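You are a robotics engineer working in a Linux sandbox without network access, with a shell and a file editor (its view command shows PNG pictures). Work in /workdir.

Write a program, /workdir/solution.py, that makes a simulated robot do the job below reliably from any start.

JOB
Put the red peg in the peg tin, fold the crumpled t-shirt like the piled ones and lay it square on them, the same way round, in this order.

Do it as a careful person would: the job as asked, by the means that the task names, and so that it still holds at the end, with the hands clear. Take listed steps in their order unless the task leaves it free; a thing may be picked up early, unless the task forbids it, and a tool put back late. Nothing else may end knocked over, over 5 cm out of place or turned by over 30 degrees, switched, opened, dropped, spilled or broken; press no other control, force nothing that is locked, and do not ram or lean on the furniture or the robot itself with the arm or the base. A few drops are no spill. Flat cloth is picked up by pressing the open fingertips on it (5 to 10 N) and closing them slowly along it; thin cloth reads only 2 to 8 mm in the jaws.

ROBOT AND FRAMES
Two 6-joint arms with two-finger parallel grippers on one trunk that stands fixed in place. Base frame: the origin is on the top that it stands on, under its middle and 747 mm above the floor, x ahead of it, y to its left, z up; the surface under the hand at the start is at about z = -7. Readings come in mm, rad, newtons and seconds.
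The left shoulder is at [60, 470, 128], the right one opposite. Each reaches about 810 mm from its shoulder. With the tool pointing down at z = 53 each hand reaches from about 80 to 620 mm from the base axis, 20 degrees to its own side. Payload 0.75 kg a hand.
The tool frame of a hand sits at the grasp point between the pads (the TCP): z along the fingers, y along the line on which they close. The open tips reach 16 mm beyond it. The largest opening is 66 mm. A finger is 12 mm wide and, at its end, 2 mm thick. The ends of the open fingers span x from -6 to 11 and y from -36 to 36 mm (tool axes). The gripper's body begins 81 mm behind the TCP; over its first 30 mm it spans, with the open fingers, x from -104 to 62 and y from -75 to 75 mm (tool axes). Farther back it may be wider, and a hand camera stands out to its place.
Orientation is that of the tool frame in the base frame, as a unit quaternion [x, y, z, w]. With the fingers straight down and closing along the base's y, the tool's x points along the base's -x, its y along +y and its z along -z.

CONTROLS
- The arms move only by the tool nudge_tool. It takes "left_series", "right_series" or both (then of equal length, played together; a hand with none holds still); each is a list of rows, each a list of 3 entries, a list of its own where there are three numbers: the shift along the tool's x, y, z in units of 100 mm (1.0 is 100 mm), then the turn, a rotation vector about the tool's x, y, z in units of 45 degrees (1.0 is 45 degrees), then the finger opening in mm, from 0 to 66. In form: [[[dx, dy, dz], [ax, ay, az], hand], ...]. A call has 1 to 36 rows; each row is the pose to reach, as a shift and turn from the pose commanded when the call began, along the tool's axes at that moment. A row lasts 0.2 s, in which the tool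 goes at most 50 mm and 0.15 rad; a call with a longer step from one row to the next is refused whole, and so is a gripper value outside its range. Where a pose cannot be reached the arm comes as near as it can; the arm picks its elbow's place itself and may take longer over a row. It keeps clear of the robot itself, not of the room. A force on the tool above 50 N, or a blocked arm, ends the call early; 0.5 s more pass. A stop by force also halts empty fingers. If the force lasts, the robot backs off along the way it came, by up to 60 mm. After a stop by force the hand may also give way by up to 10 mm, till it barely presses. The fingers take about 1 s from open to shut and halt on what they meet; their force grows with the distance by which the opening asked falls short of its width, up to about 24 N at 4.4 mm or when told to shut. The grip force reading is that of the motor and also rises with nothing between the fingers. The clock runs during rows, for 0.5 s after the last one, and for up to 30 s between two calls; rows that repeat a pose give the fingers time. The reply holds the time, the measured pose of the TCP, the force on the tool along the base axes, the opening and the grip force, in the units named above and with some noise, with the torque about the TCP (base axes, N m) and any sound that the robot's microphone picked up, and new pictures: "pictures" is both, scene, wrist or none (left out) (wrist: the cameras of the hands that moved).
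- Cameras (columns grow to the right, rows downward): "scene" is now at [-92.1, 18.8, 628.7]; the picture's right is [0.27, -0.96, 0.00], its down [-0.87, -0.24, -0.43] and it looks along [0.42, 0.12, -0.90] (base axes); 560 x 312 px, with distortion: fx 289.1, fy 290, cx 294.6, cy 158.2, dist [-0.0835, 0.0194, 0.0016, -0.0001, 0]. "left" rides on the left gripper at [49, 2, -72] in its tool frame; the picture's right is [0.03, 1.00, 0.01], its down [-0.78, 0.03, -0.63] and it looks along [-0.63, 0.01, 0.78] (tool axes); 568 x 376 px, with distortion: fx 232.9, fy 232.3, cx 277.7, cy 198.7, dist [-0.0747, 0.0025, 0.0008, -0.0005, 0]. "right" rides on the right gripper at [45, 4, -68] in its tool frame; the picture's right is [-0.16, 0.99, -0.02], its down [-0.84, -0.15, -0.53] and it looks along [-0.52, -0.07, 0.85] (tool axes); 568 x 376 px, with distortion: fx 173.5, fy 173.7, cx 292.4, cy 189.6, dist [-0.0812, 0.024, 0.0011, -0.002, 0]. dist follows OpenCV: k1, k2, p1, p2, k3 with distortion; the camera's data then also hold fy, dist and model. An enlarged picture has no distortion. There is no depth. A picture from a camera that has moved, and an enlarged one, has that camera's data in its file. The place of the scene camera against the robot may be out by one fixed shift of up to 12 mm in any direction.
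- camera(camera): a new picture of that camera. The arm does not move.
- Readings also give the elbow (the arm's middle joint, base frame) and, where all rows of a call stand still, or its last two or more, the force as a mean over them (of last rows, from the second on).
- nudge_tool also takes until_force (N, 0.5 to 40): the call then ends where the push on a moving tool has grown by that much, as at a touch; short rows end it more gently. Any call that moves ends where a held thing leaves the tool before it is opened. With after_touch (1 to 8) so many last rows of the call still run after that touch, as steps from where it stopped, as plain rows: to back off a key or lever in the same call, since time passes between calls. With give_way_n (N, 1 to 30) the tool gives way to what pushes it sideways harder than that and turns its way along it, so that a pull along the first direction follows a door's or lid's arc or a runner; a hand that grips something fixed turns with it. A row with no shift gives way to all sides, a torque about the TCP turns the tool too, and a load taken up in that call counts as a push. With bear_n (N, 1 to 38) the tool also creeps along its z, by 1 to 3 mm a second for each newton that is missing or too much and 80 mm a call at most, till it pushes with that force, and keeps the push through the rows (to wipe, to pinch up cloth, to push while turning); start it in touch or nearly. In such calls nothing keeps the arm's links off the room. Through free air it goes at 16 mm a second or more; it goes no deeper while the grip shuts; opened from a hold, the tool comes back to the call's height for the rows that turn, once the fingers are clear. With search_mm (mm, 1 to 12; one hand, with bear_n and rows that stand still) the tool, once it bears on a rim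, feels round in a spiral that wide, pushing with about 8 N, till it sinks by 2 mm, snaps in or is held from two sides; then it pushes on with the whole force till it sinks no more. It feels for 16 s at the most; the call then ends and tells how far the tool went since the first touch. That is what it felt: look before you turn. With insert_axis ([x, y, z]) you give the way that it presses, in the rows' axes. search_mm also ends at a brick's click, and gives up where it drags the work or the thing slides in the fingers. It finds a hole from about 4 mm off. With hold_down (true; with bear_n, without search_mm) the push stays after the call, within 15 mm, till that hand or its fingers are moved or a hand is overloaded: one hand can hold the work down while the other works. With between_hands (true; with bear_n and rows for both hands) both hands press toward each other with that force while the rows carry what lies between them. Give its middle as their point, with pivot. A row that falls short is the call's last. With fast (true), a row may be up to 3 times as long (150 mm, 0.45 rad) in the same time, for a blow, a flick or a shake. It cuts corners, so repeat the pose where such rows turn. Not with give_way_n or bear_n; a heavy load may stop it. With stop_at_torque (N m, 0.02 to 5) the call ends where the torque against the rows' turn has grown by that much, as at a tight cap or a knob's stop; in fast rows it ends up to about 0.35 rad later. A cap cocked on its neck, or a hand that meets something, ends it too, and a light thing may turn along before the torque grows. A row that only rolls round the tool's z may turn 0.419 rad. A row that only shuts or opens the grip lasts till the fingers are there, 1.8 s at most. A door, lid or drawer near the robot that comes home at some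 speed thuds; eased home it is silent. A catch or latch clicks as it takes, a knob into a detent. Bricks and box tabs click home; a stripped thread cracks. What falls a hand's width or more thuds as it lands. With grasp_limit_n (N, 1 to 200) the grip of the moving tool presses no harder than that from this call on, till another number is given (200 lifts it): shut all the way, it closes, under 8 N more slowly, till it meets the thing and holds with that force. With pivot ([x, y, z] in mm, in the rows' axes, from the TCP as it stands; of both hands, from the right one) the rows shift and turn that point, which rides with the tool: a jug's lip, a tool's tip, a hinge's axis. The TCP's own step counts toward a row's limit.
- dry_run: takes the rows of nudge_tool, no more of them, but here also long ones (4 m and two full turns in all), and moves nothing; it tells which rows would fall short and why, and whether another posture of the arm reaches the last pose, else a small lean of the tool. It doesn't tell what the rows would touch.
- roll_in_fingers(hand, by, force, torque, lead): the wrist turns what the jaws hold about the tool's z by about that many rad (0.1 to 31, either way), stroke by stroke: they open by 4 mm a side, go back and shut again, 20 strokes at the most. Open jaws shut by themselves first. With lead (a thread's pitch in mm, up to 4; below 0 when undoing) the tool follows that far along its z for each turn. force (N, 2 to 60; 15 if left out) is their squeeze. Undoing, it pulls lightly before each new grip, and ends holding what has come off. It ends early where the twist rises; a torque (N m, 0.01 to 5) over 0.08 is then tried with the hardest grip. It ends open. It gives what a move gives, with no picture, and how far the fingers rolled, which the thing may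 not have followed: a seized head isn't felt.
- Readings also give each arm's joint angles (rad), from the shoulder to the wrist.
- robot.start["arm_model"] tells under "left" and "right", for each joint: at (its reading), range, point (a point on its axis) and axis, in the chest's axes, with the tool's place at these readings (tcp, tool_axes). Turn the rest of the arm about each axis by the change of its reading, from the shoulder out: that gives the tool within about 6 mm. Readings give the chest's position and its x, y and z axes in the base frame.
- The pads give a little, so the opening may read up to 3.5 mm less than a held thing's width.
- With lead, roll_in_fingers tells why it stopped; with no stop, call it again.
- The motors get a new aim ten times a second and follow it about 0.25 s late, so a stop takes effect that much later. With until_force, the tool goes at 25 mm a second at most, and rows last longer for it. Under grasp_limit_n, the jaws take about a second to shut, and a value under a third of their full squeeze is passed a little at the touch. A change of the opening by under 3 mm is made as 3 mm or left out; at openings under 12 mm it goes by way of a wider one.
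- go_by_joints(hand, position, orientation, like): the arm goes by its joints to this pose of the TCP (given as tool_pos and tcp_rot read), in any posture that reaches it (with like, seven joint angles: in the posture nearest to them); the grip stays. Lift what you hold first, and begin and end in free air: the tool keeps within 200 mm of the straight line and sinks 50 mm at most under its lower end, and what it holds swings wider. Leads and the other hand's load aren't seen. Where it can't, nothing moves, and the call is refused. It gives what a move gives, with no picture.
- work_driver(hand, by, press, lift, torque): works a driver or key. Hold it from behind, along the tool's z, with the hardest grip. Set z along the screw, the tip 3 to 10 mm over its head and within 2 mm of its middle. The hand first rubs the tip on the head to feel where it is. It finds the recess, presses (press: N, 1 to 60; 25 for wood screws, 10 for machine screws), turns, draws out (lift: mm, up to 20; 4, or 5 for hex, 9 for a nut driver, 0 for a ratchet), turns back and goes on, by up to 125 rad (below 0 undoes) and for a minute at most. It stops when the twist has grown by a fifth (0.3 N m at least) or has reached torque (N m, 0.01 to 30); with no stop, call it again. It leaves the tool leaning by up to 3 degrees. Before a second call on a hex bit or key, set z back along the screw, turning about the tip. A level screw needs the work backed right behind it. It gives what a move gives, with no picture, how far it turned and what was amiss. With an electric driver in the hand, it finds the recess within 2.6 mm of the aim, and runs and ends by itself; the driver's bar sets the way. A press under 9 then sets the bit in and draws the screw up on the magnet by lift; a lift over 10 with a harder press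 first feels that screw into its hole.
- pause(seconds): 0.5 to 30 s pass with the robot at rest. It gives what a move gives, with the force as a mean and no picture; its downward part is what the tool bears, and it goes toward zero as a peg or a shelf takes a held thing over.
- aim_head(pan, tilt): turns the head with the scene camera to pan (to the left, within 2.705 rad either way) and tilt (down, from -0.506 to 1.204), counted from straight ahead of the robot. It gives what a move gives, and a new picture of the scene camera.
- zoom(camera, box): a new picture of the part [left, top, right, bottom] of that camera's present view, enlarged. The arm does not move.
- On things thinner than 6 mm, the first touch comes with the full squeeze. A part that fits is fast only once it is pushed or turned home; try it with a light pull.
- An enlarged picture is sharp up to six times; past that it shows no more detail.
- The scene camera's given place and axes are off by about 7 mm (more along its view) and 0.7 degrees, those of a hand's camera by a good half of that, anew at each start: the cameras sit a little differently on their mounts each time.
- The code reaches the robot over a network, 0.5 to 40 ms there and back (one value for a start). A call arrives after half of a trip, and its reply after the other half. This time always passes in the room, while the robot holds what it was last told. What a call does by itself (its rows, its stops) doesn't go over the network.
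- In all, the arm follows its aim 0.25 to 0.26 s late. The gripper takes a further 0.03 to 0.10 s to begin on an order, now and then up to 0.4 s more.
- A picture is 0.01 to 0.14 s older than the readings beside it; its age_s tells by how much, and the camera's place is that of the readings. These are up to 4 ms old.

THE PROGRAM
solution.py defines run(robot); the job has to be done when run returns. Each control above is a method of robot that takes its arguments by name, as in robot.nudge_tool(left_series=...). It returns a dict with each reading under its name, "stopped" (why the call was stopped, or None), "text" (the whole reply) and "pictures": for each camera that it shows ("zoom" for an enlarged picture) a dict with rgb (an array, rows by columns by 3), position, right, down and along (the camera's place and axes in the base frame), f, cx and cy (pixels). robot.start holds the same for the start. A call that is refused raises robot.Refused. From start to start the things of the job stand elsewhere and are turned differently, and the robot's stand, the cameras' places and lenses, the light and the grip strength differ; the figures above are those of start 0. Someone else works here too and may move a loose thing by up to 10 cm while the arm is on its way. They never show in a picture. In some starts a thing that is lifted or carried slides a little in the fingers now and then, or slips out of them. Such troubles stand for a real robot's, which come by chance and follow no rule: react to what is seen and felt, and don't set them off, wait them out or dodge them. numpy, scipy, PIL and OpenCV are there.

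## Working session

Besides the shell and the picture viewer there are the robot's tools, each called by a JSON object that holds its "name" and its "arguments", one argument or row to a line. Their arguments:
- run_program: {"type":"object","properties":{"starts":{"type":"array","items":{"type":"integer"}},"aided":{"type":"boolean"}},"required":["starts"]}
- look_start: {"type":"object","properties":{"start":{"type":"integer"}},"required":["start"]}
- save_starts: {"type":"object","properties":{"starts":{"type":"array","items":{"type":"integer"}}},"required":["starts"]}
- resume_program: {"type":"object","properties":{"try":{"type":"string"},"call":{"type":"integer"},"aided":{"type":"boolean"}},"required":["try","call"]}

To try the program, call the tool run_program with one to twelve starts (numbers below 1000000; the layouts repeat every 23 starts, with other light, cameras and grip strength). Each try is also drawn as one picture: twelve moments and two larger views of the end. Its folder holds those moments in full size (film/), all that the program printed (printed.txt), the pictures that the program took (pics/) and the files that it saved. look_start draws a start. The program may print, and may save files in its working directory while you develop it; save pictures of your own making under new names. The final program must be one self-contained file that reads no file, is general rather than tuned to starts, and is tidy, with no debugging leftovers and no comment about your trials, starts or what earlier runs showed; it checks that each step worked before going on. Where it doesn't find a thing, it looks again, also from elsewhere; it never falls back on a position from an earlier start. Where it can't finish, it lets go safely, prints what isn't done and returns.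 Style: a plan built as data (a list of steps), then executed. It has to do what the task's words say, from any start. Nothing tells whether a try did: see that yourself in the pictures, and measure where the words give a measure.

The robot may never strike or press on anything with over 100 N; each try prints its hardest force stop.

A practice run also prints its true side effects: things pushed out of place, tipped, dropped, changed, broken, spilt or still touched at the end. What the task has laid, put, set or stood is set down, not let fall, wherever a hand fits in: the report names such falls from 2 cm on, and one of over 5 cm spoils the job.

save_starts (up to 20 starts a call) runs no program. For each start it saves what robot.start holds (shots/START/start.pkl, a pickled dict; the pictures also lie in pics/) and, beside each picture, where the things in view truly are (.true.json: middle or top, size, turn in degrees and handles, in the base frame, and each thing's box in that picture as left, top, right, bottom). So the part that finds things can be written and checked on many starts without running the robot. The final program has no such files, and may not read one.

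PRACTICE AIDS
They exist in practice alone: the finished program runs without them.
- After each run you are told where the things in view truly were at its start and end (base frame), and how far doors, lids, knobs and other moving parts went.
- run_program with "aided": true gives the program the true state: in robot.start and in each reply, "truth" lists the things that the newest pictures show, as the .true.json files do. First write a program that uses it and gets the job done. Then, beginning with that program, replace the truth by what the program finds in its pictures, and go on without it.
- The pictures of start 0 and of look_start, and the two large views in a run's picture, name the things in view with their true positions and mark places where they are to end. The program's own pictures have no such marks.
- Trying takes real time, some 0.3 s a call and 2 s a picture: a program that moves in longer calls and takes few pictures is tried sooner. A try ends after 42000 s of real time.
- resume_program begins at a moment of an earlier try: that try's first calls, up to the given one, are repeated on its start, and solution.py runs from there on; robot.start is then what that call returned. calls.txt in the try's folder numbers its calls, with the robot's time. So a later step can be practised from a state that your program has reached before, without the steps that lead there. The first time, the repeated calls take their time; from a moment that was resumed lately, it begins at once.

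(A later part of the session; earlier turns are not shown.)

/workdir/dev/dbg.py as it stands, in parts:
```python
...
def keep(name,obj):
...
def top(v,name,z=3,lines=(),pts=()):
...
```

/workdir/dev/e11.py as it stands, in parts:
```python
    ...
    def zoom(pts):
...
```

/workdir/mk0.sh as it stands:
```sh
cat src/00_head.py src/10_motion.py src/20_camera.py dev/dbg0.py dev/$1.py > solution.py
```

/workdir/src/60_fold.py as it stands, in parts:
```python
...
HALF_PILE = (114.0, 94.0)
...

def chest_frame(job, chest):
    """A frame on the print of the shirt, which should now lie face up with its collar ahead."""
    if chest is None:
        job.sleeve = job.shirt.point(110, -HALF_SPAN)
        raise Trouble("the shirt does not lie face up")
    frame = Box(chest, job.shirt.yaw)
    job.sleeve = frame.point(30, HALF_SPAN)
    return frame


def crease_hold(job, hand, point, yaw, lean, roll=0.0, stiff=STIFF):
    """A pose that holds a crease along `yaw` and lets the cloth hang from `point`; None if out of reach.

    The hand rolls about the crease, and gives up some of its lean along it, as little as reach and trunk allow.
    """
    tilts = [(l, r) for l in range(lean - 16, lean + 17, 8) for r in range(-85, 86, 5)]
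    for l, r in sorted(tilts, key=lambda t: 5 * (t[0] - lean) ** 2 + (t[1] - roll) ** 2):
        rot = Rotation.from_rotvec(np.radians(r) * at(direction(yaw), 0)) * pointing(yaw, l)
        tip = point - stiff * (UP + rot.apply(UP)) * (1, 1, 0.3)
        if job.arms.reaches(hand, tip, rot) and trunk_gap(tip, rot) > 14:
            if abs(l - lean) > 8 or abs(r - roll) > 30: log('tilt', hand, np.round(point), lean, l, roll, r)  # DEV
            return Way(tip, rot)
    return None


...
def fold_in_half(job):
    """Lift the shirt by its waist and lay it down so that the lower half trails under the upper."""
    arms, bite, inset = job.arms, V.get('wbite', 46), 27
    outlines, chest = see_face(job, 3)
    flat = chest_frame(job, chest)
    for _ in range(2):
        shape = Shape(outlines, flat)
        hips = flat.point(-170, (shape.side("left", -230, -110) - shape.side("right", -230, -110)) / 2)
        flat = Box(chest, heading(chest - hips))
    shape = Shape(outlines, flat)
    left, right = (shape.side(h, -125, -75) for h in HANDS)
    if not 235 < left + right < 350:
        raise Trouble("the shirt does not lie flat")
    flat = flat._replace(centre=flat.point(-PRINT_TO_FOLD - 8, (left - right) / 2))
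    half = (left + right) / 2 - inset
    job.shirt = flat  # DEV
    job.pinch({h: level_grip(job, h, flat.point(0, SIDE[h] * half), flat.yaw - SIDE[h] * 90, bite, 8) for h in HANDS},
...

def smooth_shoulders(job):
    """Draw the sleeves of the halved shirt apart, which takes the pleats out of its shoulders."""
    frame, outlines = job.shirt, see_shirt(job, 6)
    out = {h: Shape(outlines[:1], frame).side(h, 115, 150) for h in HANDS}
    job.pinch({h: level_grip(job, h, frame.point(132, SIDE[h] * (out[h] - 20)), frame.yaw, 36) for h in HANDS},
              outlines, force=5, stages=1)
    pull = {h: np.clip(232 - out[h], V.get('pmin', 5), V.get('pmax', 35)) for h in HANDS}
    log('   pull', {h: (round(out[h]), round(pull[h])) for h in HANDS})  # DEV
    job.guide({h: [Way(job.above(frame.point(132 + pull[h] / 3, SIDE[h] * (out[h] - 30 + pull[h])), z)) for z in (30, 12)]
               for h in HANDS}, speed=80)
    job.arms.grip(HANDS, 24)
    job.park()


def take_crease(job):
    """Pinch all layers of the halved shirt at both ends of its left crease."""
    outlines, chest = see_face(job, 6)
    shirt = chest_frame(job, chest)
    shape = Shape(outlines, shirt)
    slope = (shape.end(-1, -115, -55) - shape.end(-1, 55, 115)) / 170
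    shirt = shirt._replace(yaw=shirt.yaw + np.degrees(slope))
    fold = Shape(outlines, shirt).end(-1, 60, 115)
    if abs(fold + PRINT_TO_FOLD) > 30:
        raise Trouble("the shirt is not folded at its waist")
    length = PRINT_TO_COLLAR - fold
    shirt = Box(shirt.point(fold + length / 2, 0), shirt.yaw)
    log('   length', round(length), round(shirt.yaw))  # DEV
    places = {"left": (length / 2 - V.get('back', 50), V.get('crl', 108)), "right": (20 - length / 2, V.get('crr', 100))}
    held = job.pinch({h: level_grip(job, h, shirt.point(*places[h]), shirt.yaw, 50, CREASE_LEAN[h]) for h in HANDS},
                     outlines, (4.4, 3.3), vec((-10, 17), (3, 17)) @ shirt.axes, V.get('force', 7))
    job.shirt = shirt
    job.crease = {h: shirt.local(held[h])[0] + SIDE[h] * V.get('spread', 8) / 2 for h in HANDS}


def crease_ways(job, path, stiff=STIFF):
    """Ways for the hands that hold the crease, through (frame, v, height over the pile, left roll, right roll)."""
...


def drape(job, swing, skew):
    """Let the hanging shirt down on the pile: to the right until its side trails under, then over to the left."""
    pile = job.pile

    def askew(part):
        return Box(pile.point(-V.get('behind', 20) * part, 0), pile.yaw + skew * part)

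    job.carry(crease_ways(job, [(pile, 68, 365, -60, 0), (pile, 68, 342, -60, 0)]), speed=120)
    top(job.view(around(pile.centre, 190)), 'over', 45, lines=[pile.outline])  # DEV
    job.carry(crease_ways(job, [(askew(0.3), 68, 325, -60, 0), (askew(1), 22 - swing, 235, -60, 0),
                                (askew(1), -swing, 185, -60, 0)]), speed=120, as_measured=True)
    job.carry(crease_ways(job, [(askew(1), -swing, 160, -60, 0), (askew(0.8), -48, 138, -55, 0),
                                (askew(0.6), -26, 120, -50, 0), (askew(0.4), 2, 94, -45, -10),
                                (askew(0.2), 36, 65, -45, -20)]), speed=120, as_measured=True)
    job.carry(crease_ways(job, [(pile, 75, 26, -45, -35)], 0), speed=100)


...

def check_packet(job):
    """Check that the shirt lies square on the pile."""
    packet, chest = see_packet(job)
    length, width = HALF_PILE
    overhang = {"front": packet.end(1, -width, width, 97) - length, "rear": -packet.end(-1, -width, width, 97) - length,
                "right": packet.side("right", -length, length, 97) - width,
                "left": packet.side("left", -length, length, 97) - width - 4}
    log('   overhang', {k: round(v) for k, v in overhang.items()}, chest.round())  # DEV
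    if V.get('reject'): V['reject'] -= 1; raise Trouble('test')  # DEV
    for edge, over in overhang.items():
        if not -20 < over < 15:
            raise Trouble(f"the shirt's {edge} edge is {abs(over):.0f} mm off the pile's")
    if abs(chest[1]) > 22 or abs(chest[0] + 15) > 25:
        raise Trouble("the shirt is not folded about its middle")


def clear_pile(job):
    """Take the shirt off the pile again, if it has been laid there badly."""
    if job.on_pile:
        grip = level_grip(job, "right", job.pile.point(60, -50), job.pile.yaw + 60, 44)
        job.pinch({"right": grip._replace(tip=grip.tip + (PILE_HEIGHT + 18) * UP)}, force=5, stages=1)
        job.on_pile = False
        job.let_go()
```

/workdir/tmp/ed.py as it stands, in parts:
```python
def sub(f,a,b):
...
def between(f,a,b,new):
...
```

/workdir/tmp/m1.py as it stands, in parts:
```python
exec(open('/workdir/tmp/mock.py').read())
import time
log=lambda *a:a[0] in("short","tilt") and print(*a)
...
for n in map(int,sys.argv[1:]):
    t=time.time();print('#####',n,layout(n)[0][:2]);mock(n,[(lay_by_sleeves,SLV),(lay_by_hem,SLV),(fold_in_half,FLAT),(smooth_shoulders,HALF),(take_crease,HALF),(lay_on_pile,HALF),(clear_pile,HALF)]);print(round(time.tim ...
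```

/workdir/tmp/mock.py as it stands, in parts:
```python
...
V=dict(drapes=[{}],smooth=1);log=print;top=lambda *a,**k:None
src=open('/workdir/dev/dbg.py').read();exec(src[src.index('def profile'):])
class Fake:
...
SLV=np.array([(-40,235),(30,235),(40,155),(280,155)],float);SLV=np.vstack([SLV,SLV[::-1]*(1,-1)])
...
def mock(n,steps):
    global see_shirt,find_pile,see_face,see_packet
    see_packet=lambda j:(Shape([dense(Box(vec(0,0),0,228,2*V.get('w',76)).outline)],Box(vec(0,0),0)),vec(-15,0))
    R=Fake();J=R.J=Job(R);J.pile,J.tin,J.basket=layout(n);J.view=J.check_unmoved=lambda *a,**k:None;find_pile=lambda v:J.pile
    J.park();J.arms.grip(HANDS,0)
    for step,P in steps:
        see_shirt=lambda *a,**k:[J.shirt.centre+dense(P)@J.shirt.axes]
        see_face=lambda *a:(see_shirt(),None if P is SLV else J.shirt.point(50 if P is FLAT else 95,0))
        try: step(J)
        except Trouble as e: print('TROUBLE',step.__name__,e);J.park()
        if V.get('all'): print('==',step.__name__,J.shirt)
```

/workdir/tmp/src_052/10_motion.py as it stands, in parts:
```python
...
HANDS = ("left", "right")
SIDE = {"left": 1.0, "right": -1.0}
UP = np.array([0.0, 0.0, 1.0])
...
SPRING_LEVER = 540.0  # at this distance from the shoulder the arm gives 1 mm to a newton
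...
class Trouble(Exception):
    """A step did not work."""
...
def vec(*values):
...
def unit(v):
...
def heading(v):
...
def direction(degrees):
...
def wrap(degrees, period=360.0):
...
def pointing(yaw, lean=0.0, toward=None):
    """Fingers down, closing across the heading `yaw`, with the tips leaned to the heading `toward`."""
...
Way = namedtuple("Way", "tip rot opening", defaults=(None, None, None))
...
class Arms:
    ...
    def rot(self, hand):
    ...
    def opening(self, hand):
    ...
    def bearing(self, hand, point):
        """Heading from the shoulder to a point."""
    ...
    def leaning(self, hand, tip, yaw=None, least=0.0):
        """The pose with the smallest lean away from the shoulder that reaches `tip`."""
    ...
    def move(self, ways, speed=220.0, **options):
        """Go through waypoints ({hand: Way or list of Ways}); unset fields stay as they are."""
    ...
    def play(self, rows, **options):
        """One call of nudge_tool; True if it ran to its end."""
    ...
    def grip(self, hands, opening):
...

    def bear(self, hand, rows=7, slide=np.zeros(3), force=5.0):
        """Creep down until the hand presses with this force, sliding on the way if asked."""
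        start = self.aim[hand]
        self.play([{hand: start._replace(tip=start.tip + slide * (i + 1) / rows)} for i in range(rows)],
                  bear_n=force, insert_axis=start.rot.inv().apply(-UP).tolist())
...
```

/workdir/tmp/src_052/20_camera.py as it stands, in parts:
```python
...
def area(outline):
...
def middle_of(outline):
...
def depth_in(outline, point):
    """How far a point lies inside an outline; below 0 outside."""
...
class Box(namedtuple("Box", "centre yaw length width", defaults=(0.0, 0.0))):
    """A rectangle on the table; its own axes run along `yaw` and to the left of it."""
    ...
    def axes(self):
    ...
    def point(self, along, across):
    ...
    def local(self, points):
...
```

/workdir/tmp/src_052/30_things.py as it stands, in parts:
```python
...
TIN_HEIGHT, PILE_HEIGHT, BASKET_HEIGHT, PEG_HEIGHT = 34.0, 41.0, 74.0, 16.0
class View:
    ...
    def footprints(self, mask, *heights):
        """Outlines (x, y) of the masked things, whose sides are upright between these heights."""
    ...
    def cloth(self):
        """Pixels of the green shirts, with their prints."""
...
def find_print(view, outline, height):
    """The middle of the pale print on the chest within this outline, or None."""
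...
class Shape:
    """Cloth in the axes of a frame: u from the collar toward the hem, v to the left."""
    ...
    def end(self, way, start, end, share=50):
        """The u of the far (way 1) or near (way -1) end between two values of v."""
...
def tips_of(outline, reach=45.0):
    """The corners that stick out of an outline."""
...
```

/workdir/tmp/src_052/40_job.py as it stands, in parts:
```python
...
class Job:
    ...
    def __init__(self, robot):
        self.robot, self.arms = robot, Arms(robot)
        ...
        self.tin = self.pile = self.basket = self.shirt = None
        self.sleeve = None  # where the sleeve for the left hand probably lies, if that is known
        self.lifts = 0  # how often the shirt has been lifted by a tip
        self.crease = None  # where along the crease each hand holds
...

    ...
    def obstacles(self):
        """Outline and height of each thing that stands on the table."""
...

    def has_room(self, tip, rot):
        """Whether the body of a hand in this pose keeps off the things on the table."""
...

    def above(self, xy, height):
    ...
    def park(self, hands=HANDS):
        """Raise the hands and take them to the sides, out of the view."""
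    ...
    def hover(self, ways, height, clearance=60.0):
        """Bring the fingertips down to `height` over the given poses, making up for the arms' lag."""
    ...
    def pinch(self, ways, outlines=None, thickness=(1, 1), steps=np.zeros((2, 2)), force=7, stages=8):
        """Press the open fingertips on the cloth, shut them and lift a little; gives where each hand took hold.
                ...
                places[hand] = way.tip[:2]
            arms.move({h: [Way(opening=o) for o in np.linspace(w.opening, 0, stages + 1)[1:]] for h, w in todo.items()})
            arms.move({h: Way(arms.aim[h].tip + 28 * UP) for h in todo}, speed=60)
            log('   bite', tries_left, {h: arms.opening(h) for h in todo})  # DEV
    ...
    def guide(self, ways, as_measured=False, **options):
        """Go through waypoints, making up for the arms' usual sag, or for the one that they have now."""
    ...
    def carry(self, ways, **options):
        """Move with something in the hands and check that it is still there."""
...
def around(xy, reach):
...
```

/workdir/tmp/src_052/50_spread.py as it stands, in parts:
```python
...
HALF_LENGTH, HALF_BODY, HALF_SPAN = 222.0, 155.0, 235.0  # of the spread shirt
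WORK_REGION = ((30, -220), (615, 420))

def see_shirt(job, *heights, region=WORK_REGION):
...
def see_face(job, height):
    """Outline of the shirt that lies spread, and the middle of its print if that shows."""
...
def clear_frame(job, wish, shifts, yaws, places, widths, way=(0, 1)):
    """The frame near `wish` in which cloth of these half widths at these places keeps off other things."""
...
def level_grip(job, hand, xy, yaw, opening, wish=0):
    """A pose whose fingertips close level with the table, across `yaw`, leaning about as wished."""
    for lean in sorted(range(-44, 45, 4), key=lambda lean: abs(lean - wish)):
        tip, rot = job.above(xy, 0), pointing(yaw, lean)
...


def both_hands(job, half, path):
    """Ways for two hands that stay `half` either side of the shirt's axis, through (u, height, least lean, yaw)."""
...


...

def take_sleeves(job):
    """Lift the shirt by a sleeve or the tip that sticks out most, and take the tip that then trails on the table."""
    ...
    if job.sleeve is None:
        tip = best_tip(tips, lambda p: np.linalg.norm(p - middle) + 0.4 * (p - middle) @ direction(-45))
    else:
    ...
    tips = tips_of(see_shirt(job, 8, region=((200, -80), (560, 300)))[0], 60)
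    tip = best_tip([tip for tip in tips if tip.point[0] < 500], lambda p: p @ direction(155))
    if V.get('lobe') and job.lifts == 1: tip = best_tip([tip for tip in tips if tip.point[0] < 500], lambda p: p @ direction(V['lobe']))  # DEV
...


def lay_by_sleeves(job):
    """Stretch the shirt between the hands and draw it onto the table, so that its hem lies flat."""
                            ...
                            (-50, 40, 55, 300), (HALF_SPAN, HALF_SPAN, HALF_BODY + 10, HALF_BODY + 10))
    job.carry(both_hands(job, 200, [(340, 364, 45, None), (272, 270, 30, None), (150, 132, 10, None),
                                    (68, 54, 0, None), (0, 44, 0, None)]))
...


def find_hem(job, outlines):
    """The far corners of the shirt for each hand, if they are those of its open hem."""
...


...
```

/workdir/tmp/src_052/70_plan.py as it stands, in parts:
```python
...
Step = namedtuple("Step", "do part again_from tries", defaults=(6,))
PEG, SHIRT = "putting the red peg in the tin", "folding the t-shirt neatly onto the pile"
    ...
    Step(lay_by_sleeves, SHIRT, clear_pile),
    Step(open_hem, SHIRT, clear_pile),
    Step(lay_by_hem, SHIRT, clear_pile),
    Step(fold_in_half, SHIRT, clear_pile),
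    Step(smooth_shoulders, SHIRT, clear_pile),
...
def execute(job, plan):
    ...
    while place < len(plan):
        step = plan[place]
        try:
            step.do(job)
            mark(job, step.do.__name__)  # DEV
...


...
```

View /workdir/tmp/v.png

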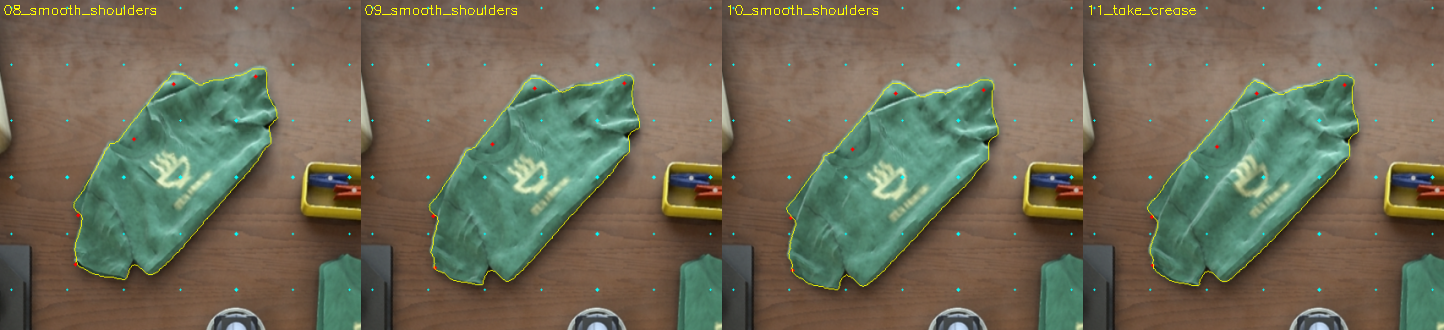

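```bash
cd /workdir; cat > tmp/e.py <<'E'
exec(open('tmp/ed.py').read())
f='src/10_motion.py'
between(f,'    def bear(self, hand',None,'''    def press(self, rows, force, **options):
        """Play rows while the hands creep toward pressing with this force, and note where that leaves their aims."""
        self.play(rows, bear_n=force, **options)
        for hand in rows[0]:
            lever = np.linalg.norm((self.tip(hand) - self.shoulder[hand])[:2])
            sunk = self.reading[hand + "_contact_force"][2] * (lever / SPRING_LEVER) ** 2
            self.aim[hand] = self.aim[hand]._replace(tip=at(self.aim[hand].tip, self.tip(hand)[2] - sunk))

    def bear(self, hand, rows=7, force=5.0):
        """Creep down until the hand presses with this force."""
        self.press([{hand: self.aim[hand]}] * rows, force, insert_axis=self.aim[hand].rot.inv().apply(-UP).tolist())

    def wipe(self, slides, rows=8, force=5.0):
        """Slide the fingertips ({hand: shift}) while they press."""
        self.press([{h: self.aim[h]._replace(tip=self.aim[h].tip + part * slide) for h, slide in slides.items()}
                    for part in np.arange(1, rows + 1) / rows], force)
''')
f='src/40_job.py'
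sub(f,'''            arms.move({h: [Way(opening=o) for o in np.linspace(w.opening, 0, stages + 1)[1:]] for h, w in todo.items()})
''','''            closing = {h: [Way(opening=o) for o in np.linspace(w.opening, 0, stages + 1)[1:]] for h, w in todo.items()}
            if not arms.move(closing):
                arms.grip(todo, 0)
''')
sub(f,'''    def has_room(self''','''    def is_free(self, xy):
        """Whether open fingers can come down on the table here."""
        return all(depth_in(outline, xy) < -26 for outline, _ in self.obstacles())

    def has_room(self''')
sub(f,'''        self.sleeve = None  # where the sleeve for the left hand probably lies, if that is known
''','''        self.next_tip = None  # near where to lift the shirt if it has to be spread anew
''')
sub(f,'        self.sleeve = None\n','        self.next_tip = None\n')

f='src/50_spread.py'
sub(f,'''    for lean in sorted(range(-44, 45, 4)''','''    if not job.is_free(xy):
        raise Trouble("the shirt lies too near to something else")
    for lean in sorted(range(-44, 45, 4)''')
between(f,'def both_hands(','def take_sleeves','''def both_hands(job, frame, half, path):
    """Ways for two hands that stay `half` either side of a frame's axis, through (u, height, least lean, yaw)."""
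    return {h: [job.arms.leaning(h, job.above(frame.point(u, SIDE[h] * half), z), yaw, lean)
                for u, z, lean, yaw in path] for h in HANDS}


def best_tip(job, tips, merit):
    tips = [tip for tip in tips if job.is_free(tip.point - 20 * tip.outward) and job.is_free(tip.point - 30 * tip.outward)]
    if not tips:
        raise Trouble("no tip of the shirt sticks out")
    return max(tips, key=lambda tip: merit(tip.point))


''')
s=open(f).read();s=s.replace('best_tip(tips, lambda','best_tip(job, tips, lambda').replace('best_tip([tip','best_tip(job, [tip').replace('job.sleeve','job.next_tip').replace('both_hands(job, 200','both_hands(job, job.shirt, 200')
s=s[:s.index('def find_hem')]+'''def find_hem(outlines, frame, widths=(278, 345)):
    """The left and right corner of the shirt at the far end of a frame, if they are those of its open hem."""
    shape = Shape(outlines[:1], frame)
    left, right = (frame.point(*vec(*shape.corner(h)) * (1, SIDE[h])) for h in HANDS)
    log('hem', left, right, round(np.linalg.norm(left - right)), area(outlines[0]))  # DEV
    straight = abs(wrap(heading(left - right) - 90 - frame.yaw)) < 17 and abs(depth_in(outlines[0], (left + right) / 2)) < 28
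    return (left, right) if straight and widths[0] < np.linalg.norm(left - right) < widths[1] else None


def open_hem(job):
    """While a hand had a corner of the hem, the second sleeve lies ahead: lay the shirt again by both sleeves."""
    for _ in range(3):
        outlines = see_shirt(job, 3)
        if area(outlines[0]) < 75000:
            raise Trouble("the shirt has not opened")
        if find_hem(outlines, job.shirt):
            return
        tips, (ahead, left), middle = tips_of(outlines[0]), job.shirt.axes, middle_of(outlines[0])
        sleeves = {h: best_tip(job, tips, lambda p: p @ (SIDE[h] * left - 0.3 * ahead)) for h in HANDS}
        free = best_tip(job, tips, lambda p: p @ ahead + 0.4 * abs((p - middle) @ left))
        sleeves["left" if (free.point - middle) @ left > 0 else "right"] = free
        if np.linalg.norm(sleeves["left"].point - sleeves["right"].point) < 300:
            raise Trouble("no second sleeve shows")
        job.pinch({h: level_grip(job, h, tip.point - 30 * tip.outward, job.arms.bearing(h, tip.point), 36)
                   for h, tip in sleeves.items()}, outlines, force=5, stages=1)
        lay_by_sleeves(job)


def pinch_hem(job, frame, hands, turns=(0, 0), widths=(278, 345)):
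    """Pinch the left and the right corner of the hem with these hands, each turned so far from the frame."""
    outlines = see_shirt(job, 3)
    corners = find_hem(outlines, frame, widths)
    if not corners:
        raise Trouble("the hem does not lie open")
    yaw = frame.yaw + wrap(heading(corners[0] - corners[1]) - 90 - frame.yaw)
    job.pinch({hand: level_grip(job, hand, Box(corner, yaw).point(-24, -side * 22), wrap(yaw + turned), 42)
               for hand, corner, side, turned in zip(hands, corners, (1, -1), turns)},
              outlines, (2.6, 2.6), [-7 * direction(yaw)] * 2)


def release_hem(job, frame):
    """Open the fingers and brush them outward off the corners."""
    job.arms.grip(HANDS, 22)
    job.arms.move({h: Way(job.arms.aim[h].tip + at(SIDE[h] * 22 * frame.axes[1], 4)) for h in HANDS})
    job.park()


def take_hem(job):
    """Take the shirt by the corners of its hem and lift it."""
    frame = job.shirt
    pinch_hem(job, frame, HANDS)
    job.carry(both_hands(job, frame, HEM_HOLD, [(210, 250, 10, frame.yaw), (110, 478, 55, frame.yaw)]))


def lay_by_hem(job):
    """Lay the shirt that hangs by its hem out flat, collar ahead."""
    job.shirt = lane = clear_frame(job, Box(vec(345, 95), 0), range(-50, 70, 5), (-4, 0, 4),
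                                   (-215, 25, 45, 130, 200), (HALF_BODY + 10, HALF_BODY + 10, 210, 220, 110))
    far = min(190, 190 - 0.9 * (lane.point(190, 0)[1] - 130))
    job.carry(both_hands(job, lane, HEM_HOLD, [(far - 12, 470, 60, lane.yaw)]), speed=150)
    path = (far, 428, 60), (far - 40, 395, 50), (-12, 212, 10), (-160, 62, 0), (-218, 20, 0)
    job.carry(both_hands(job, lane, HEM_HOLD, [(*point, lane.yaw) for point in path]))
    release_hem(job, lane)


def turn_face_up(job):
    """If the shirt lies face down, set its hem down crosswise, let the hands change corners, and lay it out again."""
    if V.get('flip'): V['flip'] -= 1  # DEV
    elif see_face(job, 3)[1] is not None:
        return
    arms, lane, across = job.arms, job.shirt, Box(vec(350, 30), 90)
    pinch_hem(job, lane._replace(yaw=lane.yaw + 180), HANDS[::-1], (180, 180), (250, 345))
    job.carry(both_hands(job, lane, HEM_HOLD, [(-80, 212, 10, lane.yaw), (0, 470, 55, lane.yaw)]))
    path = ((45, 85, 470, 55), (0, 150, 450, 55), (0, 170, 190, 10), (0, 60, 62, 0), (0, 0, 20, 0))
    job.carry({h: [arms.leaning(h, job.above(across.point(u, 0) + SIDE[h] * HEM_HOLD * direction(line), z),
                                max(line - 90, -90 if h == "left" else -30), lean) for line, u, z, lean in path]
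               for h in HANDS})
    across = across._replace(yaw=-90)
    release_hem(job, across)
    pinch_hem(job, across, HANDS[::-1], (180, 135), (250, 345))
    job.carry({h: [arms.leaning(h, job.above(across.point(u, 0) + SIDE[h] * HEM_HOLD * direction(line), z),
                                min(line - 90, 45 if h == "left" else 90), lean)
                   for line, u, z, lean in ((180, -70, 212, 10), (180, -70, 460, 50), (135, -70, 470, 55), (90, -70, 470, 55))]
               for h in HANDS})
    lay_by_hem(job)
'''
s=s.replace('''WORK_REGION =''','''HEM_HOLD = 120.0  # half the distance between hands that hold the hem taut
WORK_REGION =''')
open(f,'w').write(s)

f='src/60_fold.py'
between(f,'def chest_frame','def crease_hold','''def see_front(job, height):
    """Outline of the shirt that lies face up, and a frame on its print."""
    outlines, chest = see_face(job, height)
    if chest is None:
        raise Trouble("the shirt does not lie face up")
    return outlines, Box(chest, job.shirt.yaw)


''')
sub(f,'''    outlines, chest = see_face(job, 3)
    flat = chest_frame(job, chest)
''','''    outlines, flat = see_front(job, 3)
''')
sub(f,'flat = Box(chest, heading(chest - hips))','flat = flat._replace(yaw=heading(flat.centre - hips))')
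sub(f,'''    outlines, chest = see_face(job, 6)
    shirt = chest_frame(job, chest)
''','''    outlines, shirt = see_front(job, 6)
''')
between(f,'def smooth_shoulders','def take_crease','''def smooth_shoulders(job):
    """Stroke the sleeves of the halved shirt outward, which takes the pleats out of its shoulders."""
    arms, frame = job.arms, job.shirt
    outlines, chest = see_front(job, 6)
    shape, grips, slides = Shape(outlines, frame), {}, {}
    for hand in HANDS:
        cuff = shape.side(hand, 60, 170, 75)
        v = SIDE[hand] * (cuff - 24)
        u = np.clip((shape.end(1, v - 5, v + 5) + shape.end(-1, v - 5, v + 5)) / 2 + 10, 90, 135)
        if not job.is_free(frame.point(u, v)):
            return
        grips[hand] = level_grip(job, hand, frame.point(u, v), frame.yaw, 44 if V.get('wipe') else 32)
        short = HALF_SPAN - cuff + SIDE[hand] * frame.local(chest.centre)[1]
        slides[hand] = at(np.clip(short - 5, 4, 30) * vec(0.25, SIDE[hand]) @ frame.axes, 0)
        log('   pull', hand, round(u), round(cuff), round(short))  # DEV
    if V.get('wipe'):
        job.hover(grips, 10)
        for hand in HANDS:
            arms.bear(hand)
        arms.wipe({h: s + 5 * unit(s) for h, s in slides.items()})
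    else:
        job.pinch(grips, outlines, force=5, stages=1)
        job.guide({h: [Way(grips[h].tip + slides[h] - 6 * unit(slides[h]) + z * UP) for z in (18, 10)] for h in HANDS}, speed=80)
        arms.grip(HANDS, 24)
    job.park()


''')
sub(f,"V.get('crl', 108)","V.get('crl', 104)")
sub(f,"V.get('force', 7)","9")
sub(f,"V.get('spread', 8)","V.get('spread', 6)")
between(f,'def drape(','def check_packet','''def drape(job, start, side, behind):
    """Let the hanging shirt down on the pile: to the right until its side trails under, then over to the left.

    The sleeve touches down with the hands at v = `start`, the side seam with them at `side` and `behind` the middle.
    """
    pile = job.pile

    def askew(part, skew=0):
        return Box(pile.point(-behind * part, 0), pile.yaw + skew)

    job.carry(crease_ways(job, [(askew(0.3), start, 365, -60, 0), (askew(0.3), start, 342, -60, 0)]), speed=120)
    top(job.view(around(pile.centre, 190)), 'over', 45, lines=[pile.outline])  # DEV
    swing = min(V.get('swing', -84), side - 10)
    job.carry(crease_ways(job, [(askew(0.5, 3), start, 325, -60, 0), (askew(1, 9), side, 235, -60, 0),
                                (askew(1, 6), (side + 2 * swing) / 3, 185, -60, 0)]), speed=120, as_measured=True)
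    job.carry(crease_ways(job, [(askew(1, 4), swing, 153, -60, 0), (askew(0.8, 3), -58, 134, -55, 0),
                                (askew(0.6, 2), -28, 117, -50, 0), (askew(0.4), 2, 93, -45, -10),
                                (askew(0.2), 36, 64, -45, -20)]), speed=120, as_measured=True)
    job.carry(crease_ways(job, [(pile, 77, 26, -45, -35)], 0), speed=100)


def see_packet(job):
    """The edges of the cloth on the pile, and the middle of its print if that shows."""
    view = job.view(around(job.pile.centre, 190))
    top(view, 'final' if job.on_pile else 'laid', 63, lines=[job.pile.outline])  # DEV
    outlines = [outline for outline in view.footprints(view.cloth(), PILE_HEIGHT + 22) if area(outline) > 1000]
    if not outlines:
        raise Trouble("cannot see the pile")
    return Shape(outlines, job.pile), find_print(view, outlines[0], PILE_HEIGHT + 26)


def lay_on_pile(job):
    """Carry the halved shirt by its crease and drape it on the pile, until its free edges lie on the pile's."""
    arms, shirt, pile = job.arms, job.shirt, job.pile
    job.carry(crease_ways(job, [(shirt, 70, 90, 0, 0), (shirt, 30, 290, -20, 0), (Box(vec(260, -65), 35), 0, 345, -50, 0),
                                (Box(vec(205, pile.centre[1]), 5), 30, 350, -60, 0), (pile, 30, 355, -60, 0)]), speed=170)
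    aims = vec(V.get('start', 72), V.get('side', -46), 10)
    for tolerance in V.get('tol', (8, 12)) + (np.inf,):
        drape(job, *aims)
        packet, _ = see_packet(job)
        over = vec(packet.side("right", 30, 80) - HALF_PILE[1], packet.side("right", -55, -10) - HALF_PILE[1],
                   packet.end(1, -85, -25, 80) - HALF_PILE[0] + 3)
        log('   drape', aims.round(), 'over', over.round(), [arms.opening(h) for h in HANDS])  # DEV
        if np.abs(over).max() < tolerance:
            break
        aims += np.clip(over * (1.5, 1.5, 1.0), -32, 32)
        job.carry(crease_ways(job, [(pile, 40, 110, -45, 0), (pile, 0, 230, -60, 0), (pile, 30, 365, -60, 0)]), speed=170)
    arms.grip(HANDS, 20)
    job.on_pile = True
    job.guide(crease_ways(job, [(pile, 95, 50, -45, -30), (pile, 80, 90, -45, 0), (pile, 30, 140, -50, 0)], 0), speed=100)
    arms.move({"left": arms.leaning("left", (330, 60, 190)), "right": arms.leaning("right", (200, -200, 190))})
    job.park()


''')
sub(f,'''    log('   overhang', {k: round(v) for k, v in overhang.items()}, chest.round())  # DEV''','''    log('   overhang', {k: round(v) for k, v in overhang.items()}, chest is not None and job.pile.local(chest).round())  # DEV''')
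sub(f,'''    if abs(chest[1]) > 22 or abs(chest[0] + 15) > 25:''','''    if chest is None or (np.abs(job.pile.local(chest) - (-15, -5)) > 27).any():''')
sub(f,'''        grip = level_grip(job, "right", job.pile.point(60, -50), job.pile.yaw + 60, 44)
        job.pinch({"right": grip._replace(tip=grip.tip + (PILE_HEIGHT + 18) * UP)}, force=5, stages=1)
''','''        shoulder = job.above(job.pile.point(60, -50), PILE_HEIGHT + 18)
        job.pinch({"right": Way(shoulder, pointing(job.pile.yaw + 60), 44)}, force=5, stages=1)
''')
f='src/70_plan.py'
sub(f,'''    Step(lay_by_hem, SHIRT, clear_pile),
''','''    Step(take_hem, SHIRT, clear_pile, 10),
    Step(lay_by_hem, SHIRT, clear_pile),
    Step(turn_face_up, SHIRT, clear_pile),
''')
sub(f,'Step(open_hem, SHIRT, clear_pile)','Step(open_hem, SHIRT, clear_pile, 14)')
sub(f,'''        step = plan[place]
''','''        step = plan[place]
        if job.arms.reading['t'] > V.get('cap', 400) and step.do not in (lay_on_pile, check_packet): break  # DEV
''')
f='tmp/mock.py'
sub(f,"global see_shirt,","global find_hem,see_shirt,")
sub(f,"        try: step(J)","        find_hem=lambda o,fr,w=0:[fr.point({0:280,180:230,-90:15}[round(fr.yaw/90)*90],v) for v in (150,-150)]\n        try: step(J)")
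sub('tmp/m1.py',"(lay_by_hem,SLV),","(take_hem,SLV),(lay_by_hem,SLV),(turn_face_up,SLV),")
open('dev/dbg.py','a').write('''def scan(J,name):
    A=J.arms;h='right';P=V.setdefault('scanpile',J.pile);D=[];rot=pointing(P.yaw+90)
    for u in (-45,0,45):
        p=P.point(u,22)
        A.move({h:[Way(J.above(P.point(u-25,22),235),rot,66),Way(J.above(p,235))]},pictures='wrist' if not D else 'none')
        if not D: size=A.reading['pictures'][h]['rgb'].shape;d=A.reading['pictures'][h];w=d['f']*.86
        D.append(J.robot.zoom(camera=h,box=[d['cx']-w,max(d['cy']-1.15*w,0),d['cx']+w,max(d['cy']-1.15*w,0)+2*w*size[0]/size[1]])['pictures']['zoom'])
    J.park([h]);keep(name,D)
''')
E
python3 tmp/e.py && python3 tmp/m1.py 0 13 18 2>&1| cut -c1-170 | grep -v 'tilt right\|^short' | awk '!s[$0]++'
```

```text
##### 0 (array([  36., -235.]), -3.0)
  ! ['turn_face_up:178', 'release_hem:143'] left [491.  31.  47.] str 0.999 roll 0.00 bend 1.62 spin 0.78 trunk 390 step 0.00
  ! ['turn_face_up:178', 'release_hem:144'] left [300. 440. 206.] str 0.996 roll 0.03 bend 1.23 spin 0.72 trunk 380 step 0.08
1.4
##### 13 (array([ -18., -229.]), -1.0)
  ! ['lay_on_pile:172', 'drape:147'] left [  57. -296.  219.] str 0.969 roll 1.32 bend 0.28 spin 1.00 trunk 72 step 0.13
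  ! ['lay_on_pile:172', 'drape:149'] left [  69. -173.  108.] str 0.972 roll 1.28 bend 0.29 spin 0.98 trunk 68 step 0.23
1.2
##### 18 (array([  61., -244.]), 2.0)
  ! ['lay_on_pile:172', 'drape:147'] left [ 138. -296.  217.] str 0.971 roll 1.49 bend 0.28 spin 0.84 trunk 132 step 0.12
```

```bash
cd /workdir; ls; ls src dev tmp | head -150; wc -l src/*.py dev/*.py; cat mk.sh
```

```text
__pycache__
aims
dev
ev.py
ev2.py
ev3.py
ev4.py
ev5.py
ev6.py
ev7.py
ev8.py
mk.sh
mk0.sh
mont.py
moved.py
pics
queue
runs
shots
solution.py
src
st.py
start0
tmp
dev:
dbg.py
dbg0.py
e1.py
e10.py
e11.py
e12.py
e2.py
e3.py
e4.py
e5.py
e6.py
e7.py
e8.py
e9.py
f1.py
f2.py
f3.py
lib0.py

src:
00_head.py
10_motion.py
20_camera.py
30_things.py
40_job.py
50_spread.py
60_fold.py
70_plan.py

tmp:
a.py
base.py
c.py
c2.py
c3.py
e.py
ed.py
h1.png
h2.png
k.py
log.txt
m0.png
m1.png
m1.py
mock.py
p.py
p1.png
p2.png
sh.py
sight.pkl
src_039
src_040
src_041
src_042
src_043
src_043b
src_049
src_050
src_051
src_052
t1.py
t10.py
t11.py
t12.py
t13.py
t14.py
t15.py
t16.py
t2.py
t3.py
t4.py
t5.py
t6.py
t7.py
t8.py
t9.py
tab.py
top.txt
v.png
v1.png
v1.py
v2.png
v2.py
v3.py
v4.py
v5.py
    9 src/00_head.py
  217 src/10_motion.py
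  114 src/20_camera.py
  191 src/30_things.py
  301 src/40_job.py
  184 src/50_spread.py
  210 src/60_fold.py
   53 src/70_plan.py
   85 dev/dbg.py
  111 dev/dbg0.py
   13 dev/e1.py
   23 dev/e10.py
   30 dev/e11.py
   23 dev/e12.py
    5 dev/e2.py
   13 dev/e3.py
   27 dev/e4.py
   20 dev/e5.py
   14 dev/e6.py
   14 dev/e7.py
   22 dev/e8.py
   18 dev/e9.py
   17 dev/f1.py
    5 dev/f2.py
    8 dev/f3.py
  129 dev/lib0.py
 1856 total
cat src/[0-8]*.py dev/dbg.py dev/$1.py > solution.py; python3 -m py_compile solution.py
```

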